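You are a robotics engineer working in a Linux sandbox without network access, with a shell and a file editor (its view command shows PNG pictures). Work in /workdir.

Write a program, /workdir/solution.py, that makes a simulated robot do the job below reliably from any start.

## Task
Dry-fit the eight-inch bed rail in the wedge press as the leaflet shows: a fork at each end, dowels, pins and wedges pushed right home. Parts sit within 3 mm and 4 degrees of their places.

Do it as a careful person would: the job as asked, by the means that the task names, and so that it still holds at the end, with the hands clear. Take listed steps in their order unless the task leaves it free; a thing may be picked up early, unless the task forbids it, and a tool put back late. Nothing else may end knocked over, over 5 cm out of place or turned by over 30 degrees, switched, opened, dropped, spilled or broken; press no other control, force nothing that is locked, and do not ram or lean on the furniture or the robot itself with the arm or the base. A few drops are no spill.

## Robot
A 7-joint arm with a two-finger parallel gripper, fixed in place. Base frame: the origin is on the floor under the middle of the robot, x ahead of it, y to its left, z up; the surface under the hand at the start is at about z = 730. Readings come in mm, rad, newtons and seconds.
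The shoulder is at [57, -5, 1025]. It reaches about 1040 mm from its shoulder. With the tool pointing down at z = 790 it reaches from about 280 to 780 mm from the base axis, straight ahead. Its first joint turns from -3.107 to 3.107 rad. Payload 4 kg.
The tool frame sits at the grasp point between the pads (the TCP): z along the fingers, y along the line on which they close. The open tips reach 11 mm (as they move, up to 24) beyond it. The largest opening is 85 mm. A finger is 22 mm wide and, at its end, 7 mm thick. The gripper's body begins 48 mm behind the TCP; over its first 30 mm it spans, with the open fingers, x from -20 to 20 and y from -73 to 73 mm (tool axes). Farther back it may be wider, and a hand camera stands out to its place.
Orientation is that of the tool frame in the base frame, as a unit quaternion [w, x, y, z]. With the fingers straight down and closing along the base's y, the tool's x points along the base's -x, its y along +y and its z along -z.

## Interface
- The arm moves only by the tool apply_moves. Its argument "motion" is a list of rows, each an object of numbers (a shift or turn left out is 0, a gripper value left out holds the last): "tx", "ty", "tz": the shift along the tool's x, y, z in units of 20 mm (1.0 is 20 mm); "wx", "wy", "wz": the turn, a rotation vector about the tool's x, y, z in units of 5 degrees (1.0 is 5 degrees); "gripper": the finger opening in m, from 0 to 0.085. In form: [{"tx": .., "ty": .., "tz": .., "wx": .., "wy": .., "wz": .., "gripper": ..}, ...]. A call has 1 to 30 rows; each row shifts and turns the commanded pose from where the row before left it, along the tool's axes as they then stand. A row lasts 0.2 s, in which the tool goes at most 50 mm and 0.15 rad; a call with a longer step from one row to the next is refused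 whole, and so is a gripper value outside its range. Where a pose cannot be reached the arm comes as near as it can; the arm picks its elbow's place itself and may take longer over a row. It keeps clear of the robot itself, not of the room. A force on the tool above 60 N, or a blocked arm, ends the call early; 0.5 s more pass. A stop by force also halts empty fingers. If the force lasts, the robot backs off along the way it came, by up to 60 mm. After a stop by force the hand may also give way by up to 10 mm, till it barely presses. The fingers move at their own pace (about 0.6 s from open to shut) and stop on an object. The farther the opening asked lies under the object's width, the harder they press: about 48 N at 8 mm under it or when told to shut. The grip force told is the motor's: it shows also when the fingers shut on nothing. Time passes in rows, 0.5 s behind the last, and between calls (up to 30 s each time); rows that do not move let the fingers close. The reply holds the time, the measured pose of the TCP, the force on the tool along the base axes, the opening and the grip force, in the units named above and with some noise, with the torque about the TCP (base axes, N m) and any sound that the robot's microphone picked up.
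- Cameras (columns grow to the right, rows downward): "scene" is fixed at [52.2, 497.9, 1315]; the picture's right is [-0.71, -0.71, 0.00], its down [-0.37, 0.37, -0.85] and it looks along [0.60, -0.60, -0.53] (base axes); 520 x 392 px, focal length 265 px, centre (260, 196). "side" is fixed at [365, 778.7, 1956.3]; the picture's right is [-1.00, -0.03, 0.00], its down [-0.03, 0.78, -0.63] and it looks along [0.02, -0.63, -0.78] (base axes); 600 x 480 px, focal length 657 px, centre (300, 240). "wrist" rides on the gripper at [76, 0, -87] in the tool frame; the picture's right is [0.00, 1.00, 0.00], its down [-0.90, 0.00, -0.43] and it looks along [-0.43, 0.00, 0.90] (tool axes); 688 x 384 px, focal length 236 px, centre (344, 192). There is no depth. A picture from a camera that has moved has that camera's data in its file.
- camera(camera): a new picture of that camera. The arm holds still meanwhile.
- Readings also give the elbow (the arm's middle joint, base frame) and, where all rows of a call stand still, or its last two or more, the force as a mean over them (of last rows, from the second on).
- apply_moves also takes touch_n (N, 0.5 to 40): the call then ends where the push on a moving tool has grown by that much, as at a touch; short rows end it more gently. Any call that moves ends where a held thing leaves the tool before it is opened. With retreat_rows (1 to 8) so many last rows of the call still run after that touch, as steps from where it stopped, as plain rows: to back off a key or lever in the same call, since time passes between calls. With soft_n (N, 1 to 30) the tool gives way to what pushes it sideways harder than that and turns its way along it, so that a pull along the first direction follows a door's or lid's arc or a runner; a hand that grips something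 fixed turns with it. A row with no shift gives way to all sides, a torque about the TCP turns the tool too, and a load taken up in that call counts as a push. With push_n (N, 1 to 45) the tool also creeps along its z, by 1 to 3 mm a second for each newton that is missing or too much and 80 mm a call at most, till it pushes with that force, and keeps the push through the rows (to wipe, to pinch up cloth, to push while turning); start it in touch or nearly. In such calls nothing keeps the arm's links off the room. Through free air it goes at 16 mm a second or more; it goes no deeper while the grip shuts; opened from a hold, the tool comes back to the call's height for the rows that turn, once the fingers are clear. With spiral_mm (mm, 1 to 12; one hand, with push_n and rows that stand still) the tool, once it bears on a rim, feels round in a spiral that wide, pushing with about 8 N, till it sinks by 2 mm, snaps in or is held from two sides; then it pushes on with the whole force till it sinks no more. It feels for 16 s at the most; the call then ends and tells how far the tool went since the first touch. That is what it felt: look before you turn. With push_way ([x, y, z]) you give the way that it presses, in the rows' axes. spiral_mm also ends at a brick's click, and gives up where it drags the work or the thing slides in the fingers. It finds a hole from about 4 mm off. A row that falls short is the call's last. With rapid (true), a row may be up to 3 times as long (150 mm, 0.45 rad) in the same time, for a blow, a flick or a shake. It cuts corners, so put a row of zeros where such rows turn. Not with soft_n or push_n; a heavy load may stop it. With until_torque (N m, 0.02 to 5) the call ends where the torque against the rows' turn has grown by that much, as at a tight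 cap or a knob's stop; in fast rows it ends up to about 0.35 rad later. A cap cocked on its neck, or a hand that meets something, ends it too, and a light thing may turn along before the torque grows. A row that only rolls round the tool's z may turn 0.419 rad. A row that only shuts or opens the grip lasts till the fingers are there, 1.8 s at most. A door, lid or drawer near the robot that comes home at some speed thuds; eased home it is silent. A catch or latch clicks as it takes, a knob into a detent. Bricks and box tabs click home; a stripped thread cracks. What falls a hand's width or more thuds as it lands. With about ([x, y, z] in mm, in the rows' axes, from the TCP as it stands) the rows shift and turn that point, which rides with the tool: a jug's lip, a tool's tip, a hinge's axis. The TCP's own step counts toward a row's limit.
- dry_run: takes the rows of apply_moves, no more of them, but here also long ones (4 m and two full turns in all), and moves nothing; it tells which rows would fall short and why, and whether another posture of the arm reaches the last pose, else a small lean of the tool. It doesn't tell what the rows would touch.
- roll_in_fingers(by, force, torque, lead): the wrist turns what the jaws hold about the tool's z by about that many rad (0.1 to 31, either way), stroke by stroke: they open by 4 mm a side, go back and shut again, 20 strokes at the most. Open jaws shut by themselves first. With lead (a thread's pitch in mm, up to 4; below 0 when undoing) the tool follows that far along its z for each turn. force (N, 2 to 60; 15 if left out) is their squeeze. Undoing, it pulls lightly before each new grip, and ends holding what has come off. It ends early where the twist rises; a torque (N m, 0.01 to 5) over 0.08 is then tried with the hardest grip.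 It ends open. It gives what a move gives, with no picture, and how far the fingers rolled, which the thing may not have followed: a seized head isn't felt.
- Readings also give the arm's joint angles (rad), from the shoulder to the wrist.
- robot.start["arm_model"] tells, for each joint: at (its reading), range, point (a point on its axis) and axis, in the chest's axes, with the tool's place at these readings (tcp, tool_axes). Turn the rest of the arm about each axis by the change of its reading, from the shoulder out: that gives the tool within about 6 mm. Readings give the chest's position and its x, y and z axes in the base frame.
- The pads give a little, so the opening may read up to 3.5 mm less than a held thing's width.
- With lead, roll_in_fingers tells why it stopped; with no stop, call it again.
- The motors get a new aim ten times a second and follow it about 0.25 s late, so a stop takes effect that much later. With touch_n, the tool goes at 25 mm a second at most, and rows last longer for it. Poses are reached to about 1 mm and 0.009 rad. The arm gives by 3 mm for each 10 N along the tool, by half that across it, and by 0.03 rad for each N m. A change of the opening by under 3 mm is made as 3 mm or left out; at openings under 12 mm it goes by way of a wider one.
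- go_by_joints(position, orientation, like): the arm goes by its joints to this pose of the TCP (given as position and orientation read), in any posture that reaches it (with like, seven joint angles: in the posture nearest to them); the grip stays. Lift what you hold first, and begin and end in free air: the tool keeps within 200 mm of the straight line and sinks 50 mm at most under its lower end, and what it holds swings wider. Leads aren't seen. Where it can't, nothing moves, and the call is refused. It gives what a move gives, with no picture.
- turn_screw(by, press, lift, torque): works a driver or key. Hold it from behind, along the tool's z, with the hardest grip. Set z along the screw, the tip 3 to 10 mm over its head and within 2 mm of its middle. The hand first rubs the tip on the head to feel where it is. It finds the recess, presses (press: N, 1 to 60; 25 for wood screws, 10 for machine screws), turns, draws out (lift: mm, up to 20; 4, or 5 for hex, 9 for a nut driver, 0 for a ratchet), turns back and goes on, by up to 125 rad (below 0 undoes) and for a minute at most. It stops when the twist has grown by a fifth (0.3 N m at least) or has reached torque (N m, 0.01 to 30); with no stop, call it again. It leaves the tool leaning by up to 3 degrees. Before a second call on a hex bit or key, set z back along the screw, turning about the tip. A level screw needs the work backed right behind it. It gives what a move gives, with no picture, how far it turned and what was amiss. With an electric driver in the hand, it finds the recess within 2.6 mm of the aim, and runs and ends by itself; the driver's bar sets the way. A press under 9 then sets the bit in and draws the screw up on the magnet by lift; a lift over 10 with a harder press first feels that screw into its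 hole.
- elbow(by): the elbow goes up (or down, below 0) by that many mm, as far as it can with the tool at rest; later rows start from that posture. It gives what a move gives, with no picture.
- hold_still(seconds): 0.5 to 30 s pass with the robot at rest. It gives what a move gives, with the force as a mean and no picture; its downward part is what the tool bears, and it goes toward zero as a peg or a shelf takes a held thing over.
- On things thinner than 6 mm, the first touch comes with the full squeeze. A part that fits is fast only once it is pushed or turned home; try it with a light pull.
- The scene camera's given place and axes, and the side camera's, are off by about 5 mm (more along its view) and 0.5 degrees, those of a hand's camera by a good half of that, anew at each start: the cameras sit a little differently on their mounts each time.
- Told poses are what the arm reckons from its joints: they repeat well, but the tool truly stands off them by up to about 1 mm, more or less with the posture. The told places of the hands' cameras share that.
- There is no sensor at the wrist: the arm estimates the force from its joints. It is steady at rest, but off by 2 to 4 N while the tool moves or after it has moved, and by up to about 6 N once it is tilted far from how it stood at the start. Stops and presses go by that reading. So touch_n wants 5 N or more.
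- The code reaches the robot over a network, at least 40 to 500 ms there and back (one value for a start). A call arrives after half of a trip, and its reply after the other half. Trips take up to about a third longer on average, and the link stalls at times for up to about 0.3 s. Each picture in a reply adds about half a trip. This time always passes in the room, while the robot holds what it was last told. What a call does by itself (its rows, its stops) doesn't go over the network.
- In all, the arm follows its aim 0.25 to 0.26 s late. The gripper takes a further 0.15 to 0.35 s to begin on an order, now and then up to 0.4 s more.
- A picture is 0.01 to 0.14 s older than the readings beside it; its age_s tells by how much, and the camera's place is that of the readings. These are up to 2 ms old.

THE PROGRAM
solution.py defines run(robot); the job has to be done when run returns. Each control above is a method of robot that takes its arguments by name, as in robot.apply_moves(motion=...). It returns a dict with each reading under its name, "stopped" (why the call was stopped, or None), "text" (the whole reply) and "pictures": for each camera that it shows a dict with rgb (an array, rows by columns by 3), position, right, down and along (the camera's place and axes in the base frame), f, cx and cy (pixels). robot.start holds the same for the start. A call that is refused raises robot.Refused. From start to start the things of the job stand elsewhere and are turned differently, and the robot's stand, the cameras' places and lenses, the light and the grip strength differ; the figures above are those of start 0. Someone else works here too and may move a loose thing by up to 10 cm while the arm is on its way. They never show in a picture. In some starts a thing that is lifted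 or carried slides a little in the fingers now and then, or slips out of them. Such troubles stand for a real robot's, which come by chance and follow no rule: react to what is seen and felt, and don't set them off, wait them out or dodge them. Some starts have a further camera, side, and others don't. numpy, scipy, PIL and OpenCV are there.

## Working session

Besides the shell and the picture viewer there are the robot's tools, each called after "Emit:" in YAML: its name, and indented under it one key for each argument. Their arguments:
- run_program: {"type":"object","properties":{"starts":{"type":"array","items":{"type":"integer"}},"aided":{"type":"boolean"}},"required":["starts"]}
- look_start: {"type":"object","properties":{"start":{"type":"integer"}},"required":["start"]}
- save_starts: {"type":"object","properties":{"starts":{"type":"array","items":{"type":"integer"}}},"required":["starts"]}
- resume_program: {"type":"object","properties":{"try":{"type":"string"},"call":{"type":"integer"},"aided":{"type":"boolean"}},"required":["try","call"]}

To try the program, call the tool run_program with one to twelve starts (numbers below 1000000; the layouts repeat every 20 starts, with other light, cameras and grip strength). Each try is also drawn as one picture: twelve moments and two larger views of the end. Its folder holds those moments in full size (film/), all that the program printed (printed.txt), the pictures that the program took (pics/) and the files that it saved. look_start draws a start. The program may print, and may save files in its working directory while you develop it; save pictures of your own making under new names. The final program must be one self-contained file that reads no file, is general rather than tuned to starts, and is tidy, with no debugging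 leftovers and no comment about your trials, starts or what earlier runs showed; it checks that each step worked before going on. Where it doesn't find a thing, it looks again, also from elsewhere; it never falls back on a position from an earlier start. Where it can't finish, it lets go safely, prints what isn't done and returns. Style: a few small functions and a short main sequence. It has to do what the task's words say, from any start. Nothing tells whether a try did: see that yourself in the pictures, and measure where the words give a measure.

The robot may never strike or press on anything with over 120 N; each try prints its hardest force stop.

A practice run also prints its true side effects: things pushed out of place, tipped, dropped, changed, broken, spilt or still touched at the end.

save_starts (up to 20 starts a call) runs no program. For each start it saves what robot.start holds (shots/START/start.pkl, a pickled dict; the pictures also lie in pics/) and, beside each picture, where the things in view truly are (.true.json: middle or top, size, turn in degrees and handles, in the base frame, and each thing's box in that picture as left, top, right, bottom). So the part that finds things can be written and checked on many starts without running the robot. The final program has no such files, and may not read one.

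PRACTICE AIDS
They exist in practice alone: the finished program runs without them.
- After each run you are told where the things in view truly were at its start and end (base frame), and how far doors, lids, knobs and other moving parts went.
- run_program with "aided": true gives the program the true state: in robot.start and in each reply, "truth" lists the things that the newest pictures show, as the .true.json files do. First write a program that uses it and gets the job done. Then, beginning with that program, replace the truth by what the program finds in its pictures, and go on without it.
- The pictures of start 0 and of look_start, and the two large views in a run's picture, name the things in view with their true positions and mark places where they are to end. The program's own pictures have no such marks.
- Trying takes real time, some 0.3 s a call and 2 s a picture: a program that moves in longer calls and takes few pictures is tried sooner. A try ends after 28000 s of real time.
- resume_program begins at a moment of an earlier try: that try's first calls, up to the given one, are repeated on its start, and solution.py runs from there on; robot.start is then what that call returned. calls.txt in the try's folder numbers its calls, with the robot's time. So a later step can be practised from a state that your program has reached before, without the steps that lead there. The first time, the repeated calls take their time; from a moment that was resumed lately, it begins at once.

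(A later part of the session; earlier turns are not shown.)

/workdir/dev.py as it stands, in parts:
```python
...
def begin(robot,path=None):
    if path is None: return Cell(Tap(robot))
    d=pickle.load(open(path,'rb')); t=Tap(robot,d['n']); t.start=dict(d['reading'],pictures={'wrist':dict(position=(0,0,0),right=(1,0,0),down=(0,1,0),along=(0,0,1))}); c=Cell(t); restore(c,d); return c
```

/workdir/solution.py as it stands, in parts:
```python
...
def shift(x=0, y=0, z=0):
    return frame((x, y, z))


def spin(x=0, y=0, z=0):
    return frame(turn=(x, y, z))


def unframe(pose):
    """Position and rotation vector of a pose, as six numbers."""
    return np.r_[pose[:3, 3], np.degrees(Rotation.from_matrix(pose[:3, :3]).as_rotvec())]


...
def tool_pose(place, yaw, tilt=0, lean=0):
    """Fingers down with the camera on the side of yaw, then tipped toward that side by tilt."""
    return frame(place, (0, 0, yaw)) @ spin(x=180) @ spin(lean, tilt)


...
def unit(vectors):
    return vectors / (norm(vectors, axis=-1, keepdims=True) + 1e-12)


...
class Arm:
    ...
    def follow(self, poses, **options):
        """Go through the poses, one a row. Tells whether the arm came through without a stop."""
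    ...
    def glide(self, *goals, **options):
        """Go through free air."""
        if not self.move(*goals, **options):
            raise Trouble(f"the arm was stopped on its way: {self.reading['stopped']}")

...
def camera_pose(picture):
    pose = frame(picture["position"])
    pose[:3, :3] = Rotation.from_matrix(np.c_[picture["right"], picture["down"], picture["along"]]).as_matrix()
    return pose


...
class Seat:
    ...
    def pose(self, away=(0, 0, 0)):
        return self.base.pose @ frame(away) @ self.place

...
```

Emit:
resume_program:
  try: "011_start0"
  call: 74

```text
start 0: the program ran to its end; ended at 182 s after 56 calls; force stops 0; side effects: none; picture: runs/013_start0/film.png
truly, at the start (base frame, mm): wide cherry board middle [445.0, 296.0, 805.0], turned 0.0 degrees; narrow cherry board middle [445.0, 224.0, 773.0], turned 0.0 degrees; shouldered batten middle [268.0, -85.0, 741.0], turned -90.0 degrees; walnut fork middle [396.0, -468.0, 782.0], turned 128.0 degrees; steel pin middle [445.0, -344.0, 755.0], turned -90.0 degrees; red wedge middle [371.0, -20.0, 740.0], turned 98.0 degrees; walnut fork middle [484.0, -497.0, 782.0], turned -67.0 degrees; steel pin middle [445.0, -397.0, 755.0], turned -90.0 degrees; red wedge middle [361.0, -191.0, 740.0], turned -109.0 degrees; fluted dowel middle [298.0, -346.0, 756.0], turned -90.0 degrees; fluted dowel middle [298.0, -390.0, 756.0], turned -90.0 degrees; fluted dowel middle [298.0, -434.0, 756.0], turned -90.0 degrees; fluted dowel middle [342.0, -346.0, 756.0], turned -90.0 degrees; fluted dowel middle [342.0, -390.0, 756.0], turned -90.0 degrees; fluted dowel middle [342.0, -434.0, 756.0], turned -90.0 degrees
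truly, at the end (base frame, mm): wide cherry board middle [467.0, -66.0, 815.0], turned -90.0 degrees; narrow cherry board middle [445.0, 224.0, 773.0], turned 0.0 degrees; shouldered batten middle [268.0, -85.0, 741.0], turned -90.0 degrees; walnut fork middle [396.0, -468.0, 782.0], turned 128.0 degrees; steel pin middle [445.0, -344.0, 755.0], turned -90.0 degrees; red wedge middle [371.0, -20.0, 740.0], turned 98.0 degrees; walnut fork middle [484.0, -497.0, 782.0], turned -67.0 degrees; steel pin middle [445.0, -397.0, 755.0], turned -90.0 degrees; red wedge middle [361.0, -191.0, 740.0], turned -109.0 degrees; fluted dowel middle [467.0, 54.0, 890.0], turned -133.0 degrees; fluted dowel middle [298.0, -390.0, 756.0], turned -90.0 degrees; fluted dowel middle [298.0, -434.0, 756.0], turned -90.0 degrees; fluted dowel middle [342.0, -346.0, 756.0], turned -90.0 degrees; fluted dowel middle [342.0, -390.0, 756.0], turned -90.0 degrees; fluted dowel middle [342.0, -434.0, 756.0], turned -90.0 degrees
1 0.1 [-0.02 -0.01  0.  ]
1 0.2 [0.03 0.   0.01]
1 0.3 [-0.05 -0.02  0.01]
1 0.4 [-0.2   0.42  0.01]
1 0.5 [-0.23  0.37  0.  ]
1 0.6 [-0.18  0.39  0.01]
1 0.3 [-0.22  0.38  0.02]
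1 0 [0.19 0.02 0.03]
1 1 [0.   1.01 0.03]
1 0.8 [0.07 1.   0.02]
1 0 [ 0.02 -0.19 -0.03]
2 0.1 [ 0.08 -0.17 -0.04]
2 0.2 [ 0.02 -0.19 -0.03]
2 0.3 [ 0.02 -0.18  0.46]
2 0.4 [-0.03 -0.19  0.47]
2 0.5 [ 0.04 -0.17  0.46]
2 0.6 [-0.02 -0.18  0.49]
2 0.3 [ 0.05 -0.15  0.48]
2 0 [-0.02 -0.17 -0.04]
2 1 [-0.05 -0.19  0.96]
2 0.8 [-0.08 -0.19  0.99]
2 0 [-0.13 -0.21  0.1 ]
kick 0.1 [-0.1   0.27  0.09]
kick 0.2 [0.01 0.28 0.06]
kick 0.3 [-0.08  0.26  0.56]
kick 0.4 [-0.03  0.25  0.55]
kick 0.1 [-0.12  0.26 -0.01]
```

```bash
cd /workdir && cat > t1.py <<'E'
def run(robot):
    c=begin(robot,'/workdir/runs/011_start0/state_2.pkl'); a=c.arm; s=c.seats[1]; a.offset=np.eye(4); a.aim=a.tool
    def told():
        return camera_pose(a.robot.camera(camera='wrist')['pictures']['wrist'])@inv(c.sight.told_mount)
    B=s.base.pose@tool_pose((0,0,133+80),0 if (a.aim[:3,0]@s.base.pose[:3,0])>0 else 180,0)@shift(z=-23.8)
    a.glide(B); rng=np.random.default_rng(0)
    for k in range(12):
        R=unit(rng.normal(size=3))*2.5; a.follow([B@spin(*R)]+([B@spin(*unit(rng.normal(size=3))*2.5)] if k>5 else [])+[B]); print('kick',unframe(inv(a.aim)@told()))
    for k in range(12):
        a.follow([B@shift(0.2*k,0,0)]); print('x',unframe(inv(B)@a.aim)[:3],unframe(inv(B)@told()))
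    for k in range(12):
        a.follow([B@shift(0.2*k,0.2*k,5*(k%2))]); print('xy',unframe(inv(B)@a.aim)[:3],unframe(inv(B)@told()))
E
cat src/*.py dev.py t1.py > solution.py; python -c "import solution"
```

```text
(no output)
```

Emit:
resume_program:
  try: "011_start0"
  call: 74

```text
start 0: the program ran to its end; ended at 197 s after 73 calls; force stops 0; side effects: none; picture: runs/014_start0/film.png
truly, at the start (base frame, mm): wide cherry board middle [445.0, 296.0, 805.0], turned 0.0 degrees; narrow cherry board middle [445.0, 224.0, 773.0], turned 0.0 degrees; shouldered batten middle [268.0, -85.0, 741.0], turned -90.0 degrees; walnut fork middle [396.0, -468.0, 782.0], turned 128.0 degrees; steel pin middle [445.0, -344.0, 755.0], turned -90.0 degrees; red wedge middle [371.0, -20.0, 740.0], turned 98.0 degrees; walnut fork middle [484.0, -497.0, 782.0], turned -67.0 degrees; steel pin middle [445.0, -397.0, 755.0], turned -90.0 degrees; red wedge middle [361.0, -191.0, 740.0], turned -109.0 degrees; fluted dowel middle [298.0, -346.0, 756.0], turned -90.0 degrees; fluted dowel middle [298.0, -390.0, 756.0], turned -90.0 degrees; fluted dowel middle [298.0, -434.0, 756.0], turned -90.0 degrees; fluted dowel middle [342.0, -346.0, 756.0], turned -90.0 degrees; fluted dowel middle [342.0, -390.0, 756.0], turned -90.0 degrees; fluted dowel middle [342.0, -434.0, 756.0], turned -90.0 degrees
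truly, at the end (base frame, mm): wide cherry board middle [467.0, -66.0, 815.0], turned -90.0 degrees; narrow cherry board middle [445.0, 224.0, 773.0], turned 0.0 degrees; shouldered batten middle [268.0, -85.0, 741.0], turned -90.0 degrees; walnut fork middle [396.0, -468.0, 782.0], turned 128.0 degrees; steel pin middle [445.0, -344.0, 755.0], turned -90.0 degrees; red wedge middle [371.0, -20.0, 740.0], turned 98.0 degrees; walnut fork middle [484.0, -497.0, 782.0], turned -67.0 degrees; steel pin middle [445.0, -397.0, 755.0], turned -90.0 degrees; red wedge middle [361.0, -191.0, 740.0], turned -109.0 degrees; fluted dowel middle [467.0, 54.0, 890.0], turned -133.0 degrees; fluted dowel middle [298.0, -390.0, 756.0], turned -90.0 degrees; fluted dowel middle [298.0, -434.0, 756.0], turned -90.0 degrees; fluted dowel middle [342.0, -346.0, 756.0], turned -90.0 degrees; fluted dowel middle [342.0, -390.0, 756.0], turned -90.0 degrees; fluted dowel middle [342.0, -434.0, 756.0], turned -90.0 degrees
kick [-0.09 -0.53  0.65  0.14 -0.32 -0.  ]
kick [-0.21 -0.34  0.63  0.11 -0.33  0.03]
kick [-0.08 -0.52  0.56  0.13 -0.31 -0.45]
kick [-0.23 -0.15  0.83  0.08 -0.48 -0.36]
kick [-0.11  0.01  0.65  0.26 -0.46 -0.09]
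kick [-0.04  0.55  0.35  0.13 -0.69 -0.5 ]
kick [-0.28 -0.26  1.04  0.18 -0.16 -0.03]
kick [-0.04  0.36  0.5  -0.01 -0.36 -0.48]
kick [-0.53  0.18  0.61 -0.11 -0.38 -0.23]
kick [-0.13 -0.61  0.54  0.13 -0.58 -0.32]
kick [-0.19 -0.53  0.44 -0.19 -0.24 -0.31]
kick [-0.13  0.31  0.67 -0.04 -0.09 -0.45]
x [-0.07 -0.02  0.02] [-0.21  0.29  0.79 -0.07 -0.09 -0.47]
x [ 0.13 -0.02  0.02] [-0.21  0.29  0.79 -0.07 -0.09 -0.47]
x [ 0.33 -0.02  0.02] [-0.21  0.29  0.79 -0.07 -0.09 -0.47]
x [ 0.53 -0.03  0.02] [-0.21  0.29  0.78 -0.07 -0.09 -0.47]
x [ 0.73 -0.03  0.02] [ 0.49 -0.32  0.88 -0.07 -0.09 -0.47]
x [ 0.93 -0.03  0.02] [ 0.5  -0.33  0.79 -0.06 -0.09 -0.47]
x [ 1.13 -0.03  0.02] [ 0.5  -0.33  0.79 -0.06 -0.09 -0.47]
x [ 1.33 -0.03  0.02] [ 1.21  0.13  0.59 -0.04 -0.08 -0.45]
x [ 1.53 -0.03  0.02] [ 1.21  0.15  0.69 -0.06 -0.08 -0.45]
x [ 1.73 -0.03  0.02] [ 1.21  0.14  0.69 -0.05 -0.08 -0.45]
x [ 1.93 -0.03  0.02] [ 1.21  0.14  0.69 -0.05 -0.08 -0.45]
x [ 2.13 -0.03  0.02] [ 2.23 -0.52  0.7  -0.07 -0.07 -0.46]
xy [-0.07 -0.02  0.02] [-0.3   0.35  0.49 -0.05 -0.09 -0.46]
xy [0.13 0.18 5.02] [-0.27  0.11  5.68 -0.09 -0.09 -0.46]
xy [0.33 0.38 0.02] [-0.3   0.04  0.6  -0.04 -0.08 -0.46]
xy [0.53 0.58 5.02] [ 0.    0.41  6.16 -0.09 -0.11 -0.46]
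xy [0.73 0.77 0.02] [ 0.5   1.13  0.49 -0.05 -0.09 -0.45]
xy [0.93 0.98 5.02] [ 0.51  0.93  6.16 -0.11 -0.11 -0.47]
xy [1.13 1.17 0.02] [ 0.48  0.84  0.37 -0.06 -0.1  -0.45]
xy [1.33 1.38 5.02] [ 1.12  1.63  6.07 -0.11 -0.1  -0.46]
xy [1.53 1.57 0.02] [ 0.99  1.43  0.18 -0.04 -0.09 -0.45]
xy [1.73 1.78 5.02] [ 1.9   1.98  5.75 -0.09 -0.11 -0.45]
xy [1.93 1.97 0.02] [ 1.9   2.01  0.09 -0.04 -0.08 -0.44]
xy [2.13 2.18 5.02] [ 1.83  1.81  5.57 -0.09 -0.09 -0.46]
```

```bash
cd /workdir && head -14 runs/014_start0/printed.txt
```

```text
kick [-0.09 -0.53  0.65  0.14 -0.32 -0.  ]
kick [-0.21 -0.34  0.63  0.11 -0.33  0.03]
kick [-0.08 -0.52  0.56  0.13 -0.31 -0.45]
kick [-0.23 -0.15  0.83  0.08 -0.48 -0.36]
kick [-0.11  0.01  0.65  0.26 -0.46 -0.09]
kick [-0.04  0.55  0.35  0.13 -0.69 -0.5 ]
kick [-0.28 -0.26  1.04  0.18 -0.16 -0.03]
kick [-0.04  0.36  0.5  -0.01 -0.36 -0.48]
kick [-0.53  0.18  0.61 -0.11 -0.38 -0.23]
kick [-0.13 -0.61  0.54  0.13 -0.58 -0.32]
kick [-0.19 -0.53  0.44 -0.19 -0.24 -0.31]
kick [-0.13  0.31  0.67 -0.04 -0.09 -0.45]
x [-0.07 -0.02  0.02] [-0.21  0.29  0.79 -0.07 -0.09 -0.47]
x [ 0.13 -0.02  0.02] [-0.21  0.29  0.79 -0.07 -0.09 -0.47]
```

```bash
cd /workdir; ls; wc -l src/*.py dev.py t1.py; cat src/a_geometry.py src/b_parts.py
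```

```text
DV.npy
DV1.6.npy
DV2.2.npy
G.json
G1.6.json
G2.2.json
a.txt
b.txt
base.py
col.pkl
dev.py
fit1.py
fit2.py
fitted.pkl
geo.py
m1.py
mo.py
mont.py
o1.py
o2.py
o3.py
o4.py
o5.py
o6.py
o7.py
o8.py
o9.py
off.py
pics
rect.py
runs
sh.py
shots
solution.py
src
start0
t1.py
t2.py
v
vis0.py
  179 src/a_geometry.py
  100 src/b_parts.py
   90 src/c_arm.py
  197 src/d_vision.py
   87 src/e_plan.py
  180 src/f_job.py
   30 dev.py
   12 t1.py
  875 total
"""Dry-fit the eight-inch bed rail in the wedge press.

Every part has a small solid model. The models are found in the hand camera's
pictures by colour and fitted to their edges, on the bench and in the fingers.
Lengths are in mm, angles in degrees, and poses are 4 x 4 matrices.
"""
import functools
import itertools

import cv2
import numpy as np
from numpy.linalg import inv, norm
from scipy.spatial.transform import Rotation

BENCH_Z = 730.0
BOTH = (1, -1)
FAR = 30.0


class Trouble(Exception):
    """A step did not work."""


# ---------------------------------------------------------------- geometry

def frame(place=(0, 0, 0), turn=(0, 0, 0)):
    """The pose with this position and this rotation vector."""
    pose = np.eye(4)
    pose[:3, :3] = Rotation.from_rotvec(np.radians(turn)).as_matrix()
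    pose[:3, 3] = place
    return pose


def shift(x=0, y=0, z=0):
    return frame((x, y, z))


def spin(x=0, y=0, z=0):
    return frame(turn=(x, y, z))


def unframe(pose):
    """Position and rotation vector of a pose, as six numbers."""
    return np.r_[pose[:3, 3], np.degrees(Rotation.from_matrix(pose[:3, :3]).as_rotvec())]


def nudged(pose, step):
    """The pose moved along the base axes."""
    return frame(step) @ pose


def tool_pose(place, yaw, tilt=0, lean=0):
    """Fingers down with the camera on the side of yaw, then tipped toward that side by tilt."""
    return frame(place, (0, 0, yaw)) @ spin(x=180) @ spin(lean, tilt)


def apply(pose, points):
    return np.asarray(points, float) @ pose[:3, :3].T + pose[:3, 3]


def unit(vectors):
    return vectors / (norm(vectors, axis=-1, keepdims=True) + 1e-12)


def wrap(angle):
    return (angle + 180) % 360 - 180


class Solid:
    """A convex body between two matching rings of corners."""

    def __init__(self, ring_a, ring_b, round_sides=False):
        a, b = np.array(ring_a, float), np.array(ring_b, float)
        n, after = len(a), np.roll(np.arange(len(a)), -1)
        self.corners = np.vstack([a, b])
        ends = [np.cross(r[n // 3] - r[0], r[2 * n // 3] - r[0]) for r in (a, b)]
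        normals = unit(np.vstack([np.cross(b[after] - a, b - a[after]), ends]))
        anchors = np.vstack([a, a[0], b[0]])
        normals *= np.sign(np.sum(normals * (anchors - self.corners.mean(0)), 1))[:, None]
        self.planes = np.c_[normals, -np.sum(normals * anchors, 1)]
        self.edges = [edge for i, j in enumerate(after) for edge in (
            (a[i], a[j], normals[i], normals[n], True),
            (b[i], b[j], normals[i], normals[n + 1], True),
            (a[i], b[i], normals[i], normals[i - 1 if i else n - 1], not round_sides))]

    def heights(self, points):
        """How far each point lies outside each face."""
        return points @ self.planes[:, :3].T + self.planes[:, 3]

    def hides(self, points, eye):
        near, far = self.heights(points) + 0.15, self.heights(eye) + 0.15
        cut = near / (near - far + 1e-12)
        enter = np.where(near > 0, np.where(far < 0, cut, 2), 0).max(1)
        return enter < np.where((near < 0) & (far > 0), cut, 1).min(1)


def slab(outline, x):
    """The solid with this outline in y and z, between two values of x."""
    return Solid(*[[(end, y, z) for y, z in outline] for end in x])


def box(x, y, z):
    return slab([(y[0], z[0]), (y[1], z[0]), (y[1], z[1]), (y[0], z[1])], x)


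def circle(centre, axis, radius, n=24):
    axis = unit(np.array(axis, float))
    u = unit(np.cross(axis, (0, 1, 0) if abs(axis[1]) < 0.9 else (1, 0, 0)))
    angles = np.arange(n) * 2 * np.pi / n
    return centre + radius * (np.outer(np.cos(angles), u) + np.outer(np.sin(angles), np.cross(axis, u)))


def rod(start, end, radius, end_radius=None):
    axis = np.subtract(end, start)
    return Solid(circle(start, axis, radius), circle(end, axis, end_radius or radius), True)


class Shape:
    """Solids and hole mouths, with points along the edges that a camera can see."""

    def __init__(self, solids, holes=(), spacing=2.5, painted=None):
        self.solids, self.painted = solids, painted or self
        self.corners = np.vstack([solid.corners for solid in solids])
        self.middle = (self.corners.min(0) + self.corners.max(0)) / 2
        self.radius = norm(self.corners - self.middle, axis=1).max()
        edges = [edge for solid in solids for edge in solid.edges]
        for centre, normal, radius in holes:
            rim = circle(centre, normal, radius)
            edges += [(p, q, normal, normal, True) for p, q in zip(rim, np.roll(rim, 1, 0))]
        rows = []
        for p, q, face_a, face_b, sharp in edges:
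            n = max(1, round(norm(q - p) / spacing))
            rows += [np.r_[p + (q - p) * (i + 0.5) / n, unit(q - p), face_a, face_b, sharp, norm(q - p) / n]
                     for i in range(n)]
        rows = np.array(rows)
        filled = sum(self.distance(rows[:, :3] + 0.3 * (a * rows[:, 6:9] + b * rows[:, 9:12])) < -0.01
                     for a, b in ((1, -1), (-1, 1), (1, 1)))
        rows = rows[filled % 2 == 0]
        self.points, self.tangents, self.faces_a, self.faces_b = np.hsplit(rows[:, :12], 4)
        self.sharp, self.lengths = rows[:, 12] > 0, rows[:, 13]
        self.skin = self.points[np.unique(np.round(self.points / 7), axis=0, return_index=True)[1]]

    def distance(self, points):
        """A lower bound of the points' distance from the shape, below 0 inside it."""
        return np.min([solid.heights(points).max(1) for solid in self.solids], 0)

    def hides(self, points, eye):
        """Which of the points lie behind the shape for this eye."""
        near = norm(np.cross(unit(points - eye), self.middle - eye), axis=1) < self.radius
        if near.any():
            near[near] = np.any([solid.hides(points[near], eye) for solid in self.solids], 0)
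        return near


def finger_reach(opening):
    """How far the finger tips stand beyond the TCP."""
    return np.interp(opening, (0, 10, 20, 32, 46, 60, 72, 85), (23.8, 24, 23.8, 23.1, 21.4, 18.7, 15.6, 11))


@functools.cache
def gripper_shape(opening):
    """The gripper's body and fingers, in the tool frame."""
    half, tip = opening / 2, finger_reach(opening)
    knuckle = np.interp(opening, (0, 46), (66, 76)), np.interp(opening, (0, 46, 85), (-62, -78, -95))
    solids = [box((-20, 20), (-42, 42), (-100, -49))]
    for s in BOTH:
        solids += [
            box((-11.3, 11.3), (s * half, s * (half + 7.5)), (tip - 38, tip)),
            slab([(s * (half + y), tip - z) for y, z in ((7, 2), (13, 8), (17, 40), (7, 40))], (-9, 9)),
            slab([(s * (half + 1), tip - 43), (s * (half + 5), tip - 38), (s * (half + 33), tip - 43),
                  (s * knuckle[0], knuckle[1]), (s * 8, -80)], (-17, 17))]
    return Shape(solids, spacing=6)


WRIST_SHAPE = Shape(
    [rod((0, 0, -92), (0, 0, -300), 40), box((-54, -25), (-18, 18), (-127, -80)),
     box((40, 86), (-48, 48), (-168, -136)),
     Solid(*[[(x, y, z) for x, z in ((60, -98), (91, -82), (103, -106), (72, -124))] for y in (-17, 17)])],
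    spacing=6)

# ---------------------------------------------------------------- the parts
# Frames have z up and x along the press. The press's y points to the robot.

POST_X, POST_INNER, POST_OUTER, POST_FRONT, POST_TOP = 173.1, 158.2, 188.0, 30.2, 295.0
BASE_TOP, BLOCK_TOP, PIN_Z, FORK_X = 18.0, 55.5, 273.6, 128.0
WIDE, NARROW, FORK_SLOT, FORK_HEIGHT, BATTEN_HEIGHT = 133.0, 70.0, 90.0, 104.0, 22.0
DOWEL_HOLES = (-120, 120, -72, 72, -24, 24)

PRESS = Shape(
    [box((-200, 200), (-55, 55), (0, BASE_TOP))]
    + [box((a * 55.4, a * 104.7), (b * 10.5, b * 39.8), (BASE_TOP, BLOCK_TOP)) for a in BOTH for b in BOTH]
    + [box((a * POST_INNER, a * POST_OUTER), (b * 10.3, b * POST_FRONT), (BASE_TOP, POST_TOP))
       for a in BOTH for b in BOTH]
    + [box((a * 151.8, a * POST_OUTER), (-10.3, 10.3), (BASE_TOP, 57)) for a in BOTH],
    [((a * POST_X, b * y, PIN_Z), (0, b * side, 0), 5.4)
     for a in BOTH for b in BOTH for y, side in ((POST_FRONT, 1), (10.3, -1))])
WIDE_BOARD = Shape([box((-150, 150), (-10, 10), (0, WIDE))], [((x, 0, WIDE), (0, 0, 1), 4.9) for x in DOWEL_HOLES])
NARROW_BOARD = Shape([box((-150, 150), (-10, 10), (0, NARROW))])
BATTEN = Shape([box((-156.8, 156.8), (-16, 16), (0, BATTEN_HEIGHT))]
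               + [box((a * 156.8, a * 218), (-9.4, 9.4), (0, BATTEN_HEIGHT)) for a in BOTH])
FORK = Shape([box((-15, 15), (-23, 23), (FORK_SLOT, FORK_HEIGHT))]
             + [box((-15, 15), (b * 10.5, b * 23), (0, FORK_SLOT)) for b in BOTH], spacing=1.5)
WEDGE = Shape([box((0, 24.5), (-16, 16), (0, 20)),
               Solid(*[[(-66.3, y, 0), (0, y, 0), (0, y, 12), (-66.3, y, 6)] for y in (-8.8, 8.8)])], spacing=1.5)
KNOB = Shape([rod((0, 0, 0), (22, 0, 0), 11)])
PIN = Shape(KNOB.solids + [rod((0, 0, 0), (-71, 0, 0), 5), rod((-71, 0, 0), (-74, 0, 0), 5, 3)],
            spacing=1.5, painted=KNOB)
DOWEL = Shape([rod((0, 0, 2), (0, 0, 42), 5), rod((0, 0, 2), (0, 0, 0), 5, 4), rod((0, 0, 42), (0, 0, 44), 5, 4)],
              spacing=1.5)
DOWEL_BLOCK = Shape([box((-60, 60), (-38, 38), (0, 18))])
PIN_CRADLE = Shape([box((-45, 45), (-24, 24), (0, 26))])
DOWEL_SEATS = [(x, y, 4) for x in (44, 0, -44) for y in (22, -22)]
LEAFLET = Shape([slab([(0, 1), (-152, 264), (-153, 263.4), (-1, 0.4)], (-212, 212))], spacing=6)
BENCH_AND_WALL = Shape([box((-900, 700), (-250, 220), (-40, 0)), box((-900, 700), (-400, -250), (-40, 900))], spacing=99)
ROBOT_COLUMN = Shape([rod((60, 0, 600), (60, 0, 1120), 60)], spacing=25)

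# A tone is log(red / green), log(green / blue) and log(green). A colour runs from a shaded to a lit tone.
MAT_TONE = (-0.25, -0.32, -2.21)
PINE = (0.58, 0.86, -2.8), (0.28, 0.52, -0.4)
BEECH = (0.40, 0.68, -2.2), (0.23, 0.42, -0.4)
CHERRY = (0.85, 0.77, -3.1), (0.38, 0.47, -0.4)
MAPLE = (0.16, 0.31, -1.2), (0.10, 0.27, 0.0)
WALNUT = (0.77, 0.50, -4.7), (0.69, 0.49, -2.6)
BLUE = (-1.0, -1.07, -3.1), (-0.65, -0.81, -1.4)
RED = (1.55, 0.33, -3.1), (1.0, 0.20, -1.4)


class Thing:
    """A part or a fixture. While it is held, grip is its pose in the tool frame."""

    def __init__(self, name, shape, colour=None, rests=(np.eye(4),), pose=None):
        self.name, self.shape, self.colour, self.rests = name, shape, colour, rests
        self.pose, self.grip, self.hides_others = pose, None, True

    def pose_at(self, tool):
        return self.pose if self.grip is None else tool @ self.grip

    def put(self, pose):
        """Set the grip of a held thing, else the pose."""
        self.pose, self.grip = (pose, None) if self.grip is None else (self.pose, pose)

    @property
    def centre(self):
        return apply(self.pose, self.shape.middle)

    def distance(self, points):
        """A lower bound of the nearest point's distance from the thing, up to FAR."""
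        local, corners = apply(inv(self.pose), points), self.shape.corners
        near = local[np.all((local > corners.min(0) - FAR) & (local < corners.max(0) + FAR), 1)]
        return min(FAR, self.shape.distance(near).min()) if len(near) else FAR

    def gap(self, other):
        if norm(self.centre - other.centre) > self.shape.radius + other.shape.radius + FAR:
            return FAR
        return min(a.distance(apply(b.pose, b.shape.skin)) for a, b in ((self, other), (other, self)))


class Part(Thing):
    """A loose thing. Each of its holds is a tool pose in its frame, and its turns leave its shape the same."""

    def __init__(self, name, shape, colour, width, pinch, bite, rests=(np.eye(4),), turns=(np.eye(4), spin(z=180))):
        super().__init__(name, shape, colour, rests)
        self.width, self.turns, self.fitted = width, turns, False
        self.holds = [(abs(tilt), tool_pose(pinch, yaw, tilt) @ shift(z=bite - finger_reach(width)))
                      for tilt in (0, 10, -10, 20, -20, 30, -30) for yaw in (0, 180)]


def make_parts():
    """The loose things by their kind."""
    rolls = [spin(x=angle) for angle in (0, 15, -15)]
    spins = [spin(z=angle) for angle in range(0, 360, 30)]
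    return {
        "wide board": [Part("wide board", WIDE_BOARD, CHERRY, 20, (0, 0, WIDE - 17), 17, [shift(z=4)])],
        "narrow board": [Part("narrow board", NARROW_BOARD, CHERRY, 20, (0, 0, NARROW - 17), 17, [shift(z=4)])],
        "batten": [Part("batten", BATTEN, MAPLE, 32, (0, 0, 15), 9)],
        "fork": [Part("fork", FORK, WALNUT, 46, (0, 0, 90), 13) for _ in BOTH],
        "wedge": [Part("wedge", WEDGE, RED, 32, (15, 0, 13), 7, turns=[np.eye(4)]) for _ in BOTH],
        "pin": [Part("pin", PIN, BLUE, 22, (14, 0, 0), 10, [shift(z=25)], rolls) for _ in BOTH],
        "dowel": [Part("dowel", DOWEL, BEECH, 10, (0, 0, 36), 7, [shift(z=4)], spins) for _ in DOWEL_HOLES]}
```

```bash
cd /workdir; cat src/c_arm.py src/d_vision.py
```

```text
# ---------------------------------------------------------------- the arm

SHOULDER, UPPER_ARM, FOREARM, WRIST = np.array([60.0, 0.0, 1025.0]), 420.8, 314.4, 309.5


def bearing(place):
    return np.degrees(np.arctan2(place[1] - SHOULDER[1], place[0] - SHOULDER[0]))


def tool_angles(tool):
    """The yaw, tilt and lean of a tool pose, with the yaw unwrapped as the last joint turns."""
    x, y, z, w = Rotation.from_matrix((tool @ spin(x=180))[:3, :3]).as_quat()
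    yaw = np.degrees(2 * np.arctan2(z, w))
    lean, tilt, _ = unframe(spin(x=180) @ spin(z=-yaw) @ tool)[3:]
    return np.array([bearing(tool[:3, 3]) + wrap(yaw - bearing(tool[:3, 3])), tilt, lean])


def forearm(tool):
    """Elbow and wrist for this tool pose, or None if the joints don't reach it with ease."""
    to_wrist = tool[:3, 3] - WRIST * tool[:3, 2] - SHOULDER
    span = norm(to_wrist)
    if not 256 < span < 726 or norm(to_wrist[:2]) < 150:
        return None
    across = unit(np.cross((0, 0, 1), to_wrist))
    along = (span ** 2 + UPPER_ARM ** 2 - FOREARM ** 2) / (2 * span)
    elbow = unit(to_wrist) * along + np.cross(unit(to_wrist), across) * np.sqrt(UPPER_ARM ** 2 - along ** 2)
    lower = unit(to_wrist - elbow)
    hinge = np.cross(lower, tool[:3, 2])
    roll = np.degrees(np.arctan2(hinge @ tool[:3, 0], -hinge @ tool[:3, 1]))
    if hinge @ across < 0.12 or lower @ tool[:3, 2] < -0.39 or abs(roll) > 165:
        return None
    return SHOULDER + elbow, SHOULDER + to_wrist


def between(start, end, step, turn):
    """Tool poses after start up to end, at most step mm and turn degrees apart."""
    a, b = [np.r_[pose[:3, 3], tool_angles(pose)] for pose in (start, end)]
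    n = int(np.ceil(max(norm((b - a)[:3]) / step, norm((b - a)[3:]) / turn, 1e-3)))
    return [tool_pose(v[:3], *v[3:]) for v in np.linspace(a, b, n + 1)[1:]]


class Arm:
    """Moves the tool through poses, and keeps track of the pose that it was last told."""

    def __init__(self, robot):
        self.robot = robot
        self.reading, self.offset = robot.start, np.eye(4)
        self.aim = self.tool

    @property
    def tool(self):
        pose = frame(self.reading["position"])
        pose[:3, :3] = Rotation.from_quat(np.roll(self.reading["orientation"], -1)).as_matrix()
        return self.offset @ pose

    @property
    def opening(self):
        return self.reading["opening"]

    @property
    def force(self):
        return np.array(self.reading["wrist_force"])

    def follow(self, poses, **options):
        """Go through the poses, one a row. Tells whether the arm came through without a stop."""
        for first in range(0, len(poses), 30):
            rows = []
            for pose in poses[first:first + 30]:
                row = np.round(unframe(inv(self.aim) @ pose) / (20, 20, 20, 5, 5, 5), 2)
                rows.append(dict(zip(("tx", "ty", "tz", "wx", "wy", "wz"), row.tolist())))
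                self.aim = self.aim @ frame(row[:3] * 20, row[3:] * 5)
            self.reading = self.robot.apply_moves(motion=rows, **options)
            if self.reading["stopped"]:
                self.aim = self.tool
                return False
        return True

    def move(self, *goals, step=30, turn=6.5, **options):
        """Go to the goals on straight lines."""
        legs = zip((self.aim,) + goals, goals)
        return self.follow([pose for a, b in legs for pose in between(a, b, step, turn)], **options)

    def glide(self, *goals, **options):
        """Go through free air."""
        if not self.move(*goals, **options):
            raise Trouble(f"the arm was stopped on its way: {self.reading['stopped']}")

    def set_fingers(self, opening):
        self.reading = self.robot.apply_moves(motion=[{"gripper": float(np.clip(opening, 0, 85)) / 1000}])

# ---------------------------------------------------------------- seeing

def resting_slack(pose, rise=0.4):
    """How far a thing on the bench may be off, along and about its own axes."""
    upright = np.abs(pose[2, :3]) > 0.8
    return np.r_[np.where(upright, rise, 10), np.where(upright, 10, 0.03)]


def camera_pose(picture):
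    pose = frame(picture["position"])
    pose[:3, :3] = Rotation.from_matrix(np.c_[picture["right"], picture["down"], picture["along"]]).as_matrix()
    return pose


class View:
    """A picture of the hand camera, with the pose of the tool that it was taken from."""

    def __init__(self, picture, tool, opening):
        self.tool, self.focal = tool, picture["f"]
        self.centre = np.array([picture["cx"], picture["cy"]]) - 0.5
        self.light = cv2.GaussianBlur((picture["rgb"] / np.float32(255)) ** 2.2, (0, 0), 0.6)
        self.tones = np.log(self.light + 0.002) @ np.float32([[1, 0, 0], [-1, 1, 1], [0, -1, 0]])
        self.size = np.array(self.light.shape[1::-1])
        self.hand = Thing("hand", gripper_shape(round(opening)), pose=tool)

    def pixels(self, points):
        """Where points that are given in the camera's frame lie in the picture."""
        return points[..., :2] / np.maximum(points[..., 2:], 1) * self.focal + self.centre

    def shows(self, points):
        pixels = self.pixels(points)
        return (points[:, 2] > 20) & np.all((pixels > 3) & (pixels < self.size - 4), 1)

    def sample(self, image, pixels, kind=cv2.INTER_LINEAR):
        return cv2.remap(image, pixels.astype(np.float32), None, kind, borderMode=cv2.BORDER_REPLICATE)

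    def edges_near(self, pixels, normals, reach):
        """Offset and sharpness of the likeliest edge on the normal through each pixel."""
        steps = np.arange(-reach - 1, reach + 1.01, 0.5)
        lines = pixels[:, None] + steps[:, None] * normals[:, None]
        light = sum(self.sample(self.light, lines + k * normals[:, None, ::-1] * (1, -1), cv2.INTER_CUBIC)
                    for k in (-1, 0, 1)) / 3
        slope, contrast = [norm(v[:, 2:] - v[:, :-2], axis=2) for v in (light, 255 * np.abs(light) ** (1 / 2.2))]
        peaks = (slope[:, 1:-1] >= slope[:, :-2]) & (slope[:, 1:-1] > slope[:, 2:])
        merit = peaks * np.minimum(contrast[:, 1:-1], 30) * np.exp(-(steps[2:-2] / reach) ** 2)
        rows, best = np.arange(len(pixels)), merit.argmax(1)
        a, b, c = (slope[rows, best + k] for k in range(3))
        offsets = steps[best + 2] + np.clip(0.25 * (a - c) / (a - 2 * b + c - 1e-9), -0.5, 0.5)
        return offsets, np.clip((contrast[rows, best + 1] - 4) / 14, 0, 1) * (merit.max(1) > 0)


class Sight:
    """Finds the things in views. It knows them all, as they hide each other."""

    def __init__(self, things, mount):
        self.things, self.told_mount, self.mount = things, mount, mount
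        self.cast = np.zeros(3, np.float32)

    def in_camera(self, thing, view):
        return inv(view.tool @ self.mount) @ thing.pose_at(view.tool)

    def unhidden(self, points, view):
        """Which of these points in the camera's frame can be seen."""
        clear = view.shows(points)
        for thing in [view.hand] + [t for t in self.things if t.pose is not None]:
            back = inv(self.in_camera(thing, view))
            if clear.any():
                clear[clear] = ~thing.shape.hides(apply(back, points[clear]), back[:3, 3])
        return clear

    def visible_edges(self, thing, view):
        shape, pose = thing.shape, self.in_camera(thing, view)
        rays = unit(inv(pose)[:3, 3] - shape.points)
        a, b = np.sum(rays * shape.faces_a, 1), np.sum(rays * shape.faces_b, 1)
        facing = np.flatnonzero(np.where(shape.sharp, np.maximum(a, b) > np.where(a == b, 0.25, 0.02), a * b < 0))
        return facing[self.unhidden(apply(pose, shape.points[facing]), view)]

    def measure(self, thing, view, chosen, reach):
        """For edge points: how they move with the thing and the mount, their offset, sharpness and length."""
        shape, pose = thing.shape, self.in_camera(thing, view)
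        points = apply(pose, shape.points[chosen])
        pixels = view.pixels(points)
        along = (view.pixels(points + 0.1 * shape.tangents[chosen] @ pose[:3, :3].T) - pixels) * 10
        normals = unit(along)[:, ::-1] * (-1, 1)
        pull = np.c_[normals, -np.sum(normals * points[:, :2], 1) / points[:, 2]] * view.focal / points[:, 2:]
        own, arms = pull @ pose[:3, :3], shape.points[chosen] - shape.middle
        moves = np.c_[own, np.radians(np.cross(arms, own)), -pull, np.radians(np.cross(pull, points))]
        return np.c_[moves, *view.edges_near(pixels, normals, reach), norm(along, axis=1) * shape.lengths[chosen]]

    def refine(self, thing, views, slack, reaches=(6, 4, 2.5, 1.5, 1.5), mount_slack=1e-4):
        """Fit the thing's pose to the edges. Gives the share of them that is found, and their length."""
        start, mount, step = thing.pose if thing.grip is None else thing.grip, self.mount, np.zeros(12)
        stiffness = np.diag(np.r_[slack * np.ones(6), mount_slack * np.ones(6)] ** -2.0)
        for turn, reach in enumerate(reaches):
            if turn % 3 == 0:
                seen = [(view, self.visible_edges(thing, view)) for view in views]
            rows = [self.measure(thing, view, chosen, reach) for view, chosen in seen if len(chosen)]
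            if not rows:
                return 0.0, 0.0
            moves, (offsets, sharpness, lengths) = np.vstack(rows)[:, :12], np.vstack(rows)[:, 12:].T
            change = np.zeros(12)
            for scale in (2, 1, 0.5, 0.3):
                misses = (offsets - moves @ change) / (reach * scale)
                weighted = moves.T * sharpness * lengths / (1 + misses ** 2) ** 2 / (1.2 + lengths.sum() / 400)
                change = np.linalg.solve(weighted @ moves + stiffness, weighted @ offsets - stiffness @ step)
            step += change
            thing.put(start @ frame(thing.shape.middle + step[:3], step[3:6]) @ frame(-thing.shape.middle))
            self.mount = mount @ frame(step[6:9], step[9:])
        found = np.minimum(2 * sharpness, 1) * (np.abs(offsets - moves @ change) < 0.7)
        return found @ lengths / lengths.sum(), lengths.sum()

    def balance(self, views):
        """Learn the colour cast and the brightness from the mat, the bluest wide area at the bench's height."""
        points, tones = np.mgrid[0:700:15, -700:400:15, BENCH_Z:BENCH_Z + 1].reshape(3, -1).T, []
        for view in views:
            seen = apply(inv(view.tool @ self.mount), points)
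            columns, rows = view.pixels(seen[self.unhidden(seen, view)]).astype(int).T
            tones.append(view.tones[rows, columns])
        tones = np.vstack(tones)
        warmth = tones[:, 0] + tones[:, 1]
        self.cast = np.median(tones[warmth < np.percentile(warmth, 8) + 0.25], 0) - np.float32(MAT_TONE)

    def likeness(self, view, colour):
        """How well each pixel matches the colour."""
        (shaded, lit), tones = np.float32(colour), view.tones - self.cast
        expected = shaded + (lit - shaded) * np.clip((tones[..., 2:] - shaded[2]) / (lit[2] - shaded[2]), 0, 1)
        spread = np.float32([0.1 + 0.06 * abs(shaded[0]), 0.1 + 0.04 * abs(shaded[1]), 0.35])
        return 1 / (1 + (np.sum(((tones - expected) / spread) ** 2, 2) / 5) ** 3)

    def open_pixels(self, view, sought):
        """The pixels that show neither the hand nor a known thing that may hide the one sought."""
        mask = np.ones(view.light.shape[:2], np.float32)
        for thing in [view.hand] + [t for t in self.things if t.pose is not None and t is not sought]:
            for solid in thing.shape.solids if thing.hides_others else ():
                corners = apply(self.in_camera(thing, view), solid.corners)
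                if corners[:, 2].min() > 2:
                    cv2.fillConvexPoly(mask, cv2.convexHull(view.pixels(corners).astype(np.int32)), 0)
        return mask

    def colour_slices(self, thing, views, planes, cells):
        """On each plane: how well the views agree that the thing's colour is there."""
        totals = np.zeros((len(planes), cells[1], cells[0], 2), np.float32)
        for view in views:
            mask = self.open_pixels(view, thing)
            layers = np.dstack([mask * (1 - self.likeness(view, thing.colour)), mask])
            for total, plane in zip(totals, planes):
                rays = (inv(view.tool @ self.mount) @ plane)[:3, [0, 1, 3]]
                warp = np.vstack([rays[:2] * view.focal + np.outer(view.centre, rays[2]), rays[2]])
                ahead = rays[2, 0] * np.arange(cells[0]) + rays[2, 1] * np.arange(cells[1])[:, None] + rays[2, 2] > 20
                total += ahead[..., None] * cv2.warpPerspective(
                    layers, warp, cells, flags=cv2.INTER_LINEAR | cv2.WARP_INVERSE_MAP)
        return np.clip((totals[..., 1] - 1.5 * totals[..., 0] + 0.1) / (totals[..., 1] + 0.3), 0, 1)

    def guesses(self, thing, views, ground, span, rest):
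        """Poses on the ground, at most span from its origin, where the colour has the thing's outline."""
        body = thing.shape.painted
        corners = apply(rest, body.corners)
        radius, low, high = norm(corners[:, :2], axis=1).max(), corners[:, 2].min(), corners[:, 2].max()
        cell, heights = np.clip(radius / 14, 1.5, 4), low + (high - low) * np.array([0.05, 0.5, 0.93])
        half, n = np.ceil(np.divide(span, cell)).astype(int), int(radius / cell) + 5
        planes = [ground @ shift(*-half * cell, z) @ np.diag([cell, cell, 1, 1]) for z in heights]
        slices = self.colour_slices(thing, views, planes, tuple(2 * half + 1))
        grid = np.mgrid[-n:n + 1, -n:n + 1][::-1].reshape(2, -1).T * cell
        gaps = [body.distance(apply(inv(rest), np.c_[grid, np.full(len(grid), z)])).reshape(2 * n + 1, -1)
                for z in heights]
        masks = [(gap < 0, (gap > cell) & (gap < 4 * cell)) for gap in gaps]
        kernels = [np.float32(inside / inside.sum() - ring / ring.sum()) for inside, ring in masks]
        found = []
        for yaw in np.linspace(0, 360, int(3.2 * radius / cell), endpoint=False):
            turn = cv2.getRotationMatrix2D((n, n), -yaw, 1)
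            score = np.mean([cv2.filter2D(layer, -1, cv2.warpAffine(kernel, turn, kernel.shape))
                             for layer, kernel in zip(slices, kernels)], 0)
            peaks = np.argwhere((score >= cv2.dilate(score, np.ones((9, 9)))) & (score > max(0.12, 0.6 * score.max())))
            found += [(score[row, column], ground @ frame((*((column, row) - half) * cell, 0), (0, 0, yaw)) @ rest)
                      for row, column in peaks[np.argsort(-score[tuple(peaks.T)])[:4]]]
        return found

    def best_of(self, thing, views, poses, weights=None):
        """Fit the thing from each of these poses and keep the best fit. Gives its merit."""
        results = [(0, None)]
        for thing.pose, weight in zip(poses, weights or np.ones(len(poses))):
            share, length = self.refine(thing, views, resting_slack(thing.pose, 2), (8, 6, 5, 4, 3, 2.5, 1.5, 1.5))
            results.append((weight * share * length / (length + 30), thing.pose))
        merit, thing.pose = max(results, key=lambda result: result[0])
        return merit

    def search(self, thing, views, ground, span, tries=6):
        """Set the thing to its likeliest pose on the ground. Gives the merit of that pose."""
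        guesses = [guess for rest in thing.rests for guess in self.guesses(thing, views, ground, span, rest)]
        poses, weights, tried = [], [], []
        for score, pose in sorted(guesses, key=lambda guess: -guess[0]):
            corners = apply(pose, thing.shape.corners)
            if len(poses) < tries and all(
                    norm(corners[:, None] - other, axis=2).min(1).max() > 6 + thing.shape.radius / 8 for other in tried):
                poses, weights, tried = poses + [pose], weights + [score ** 0.25], tried + [corners]
        return self.best_of(thing, views, poses, weights)
```

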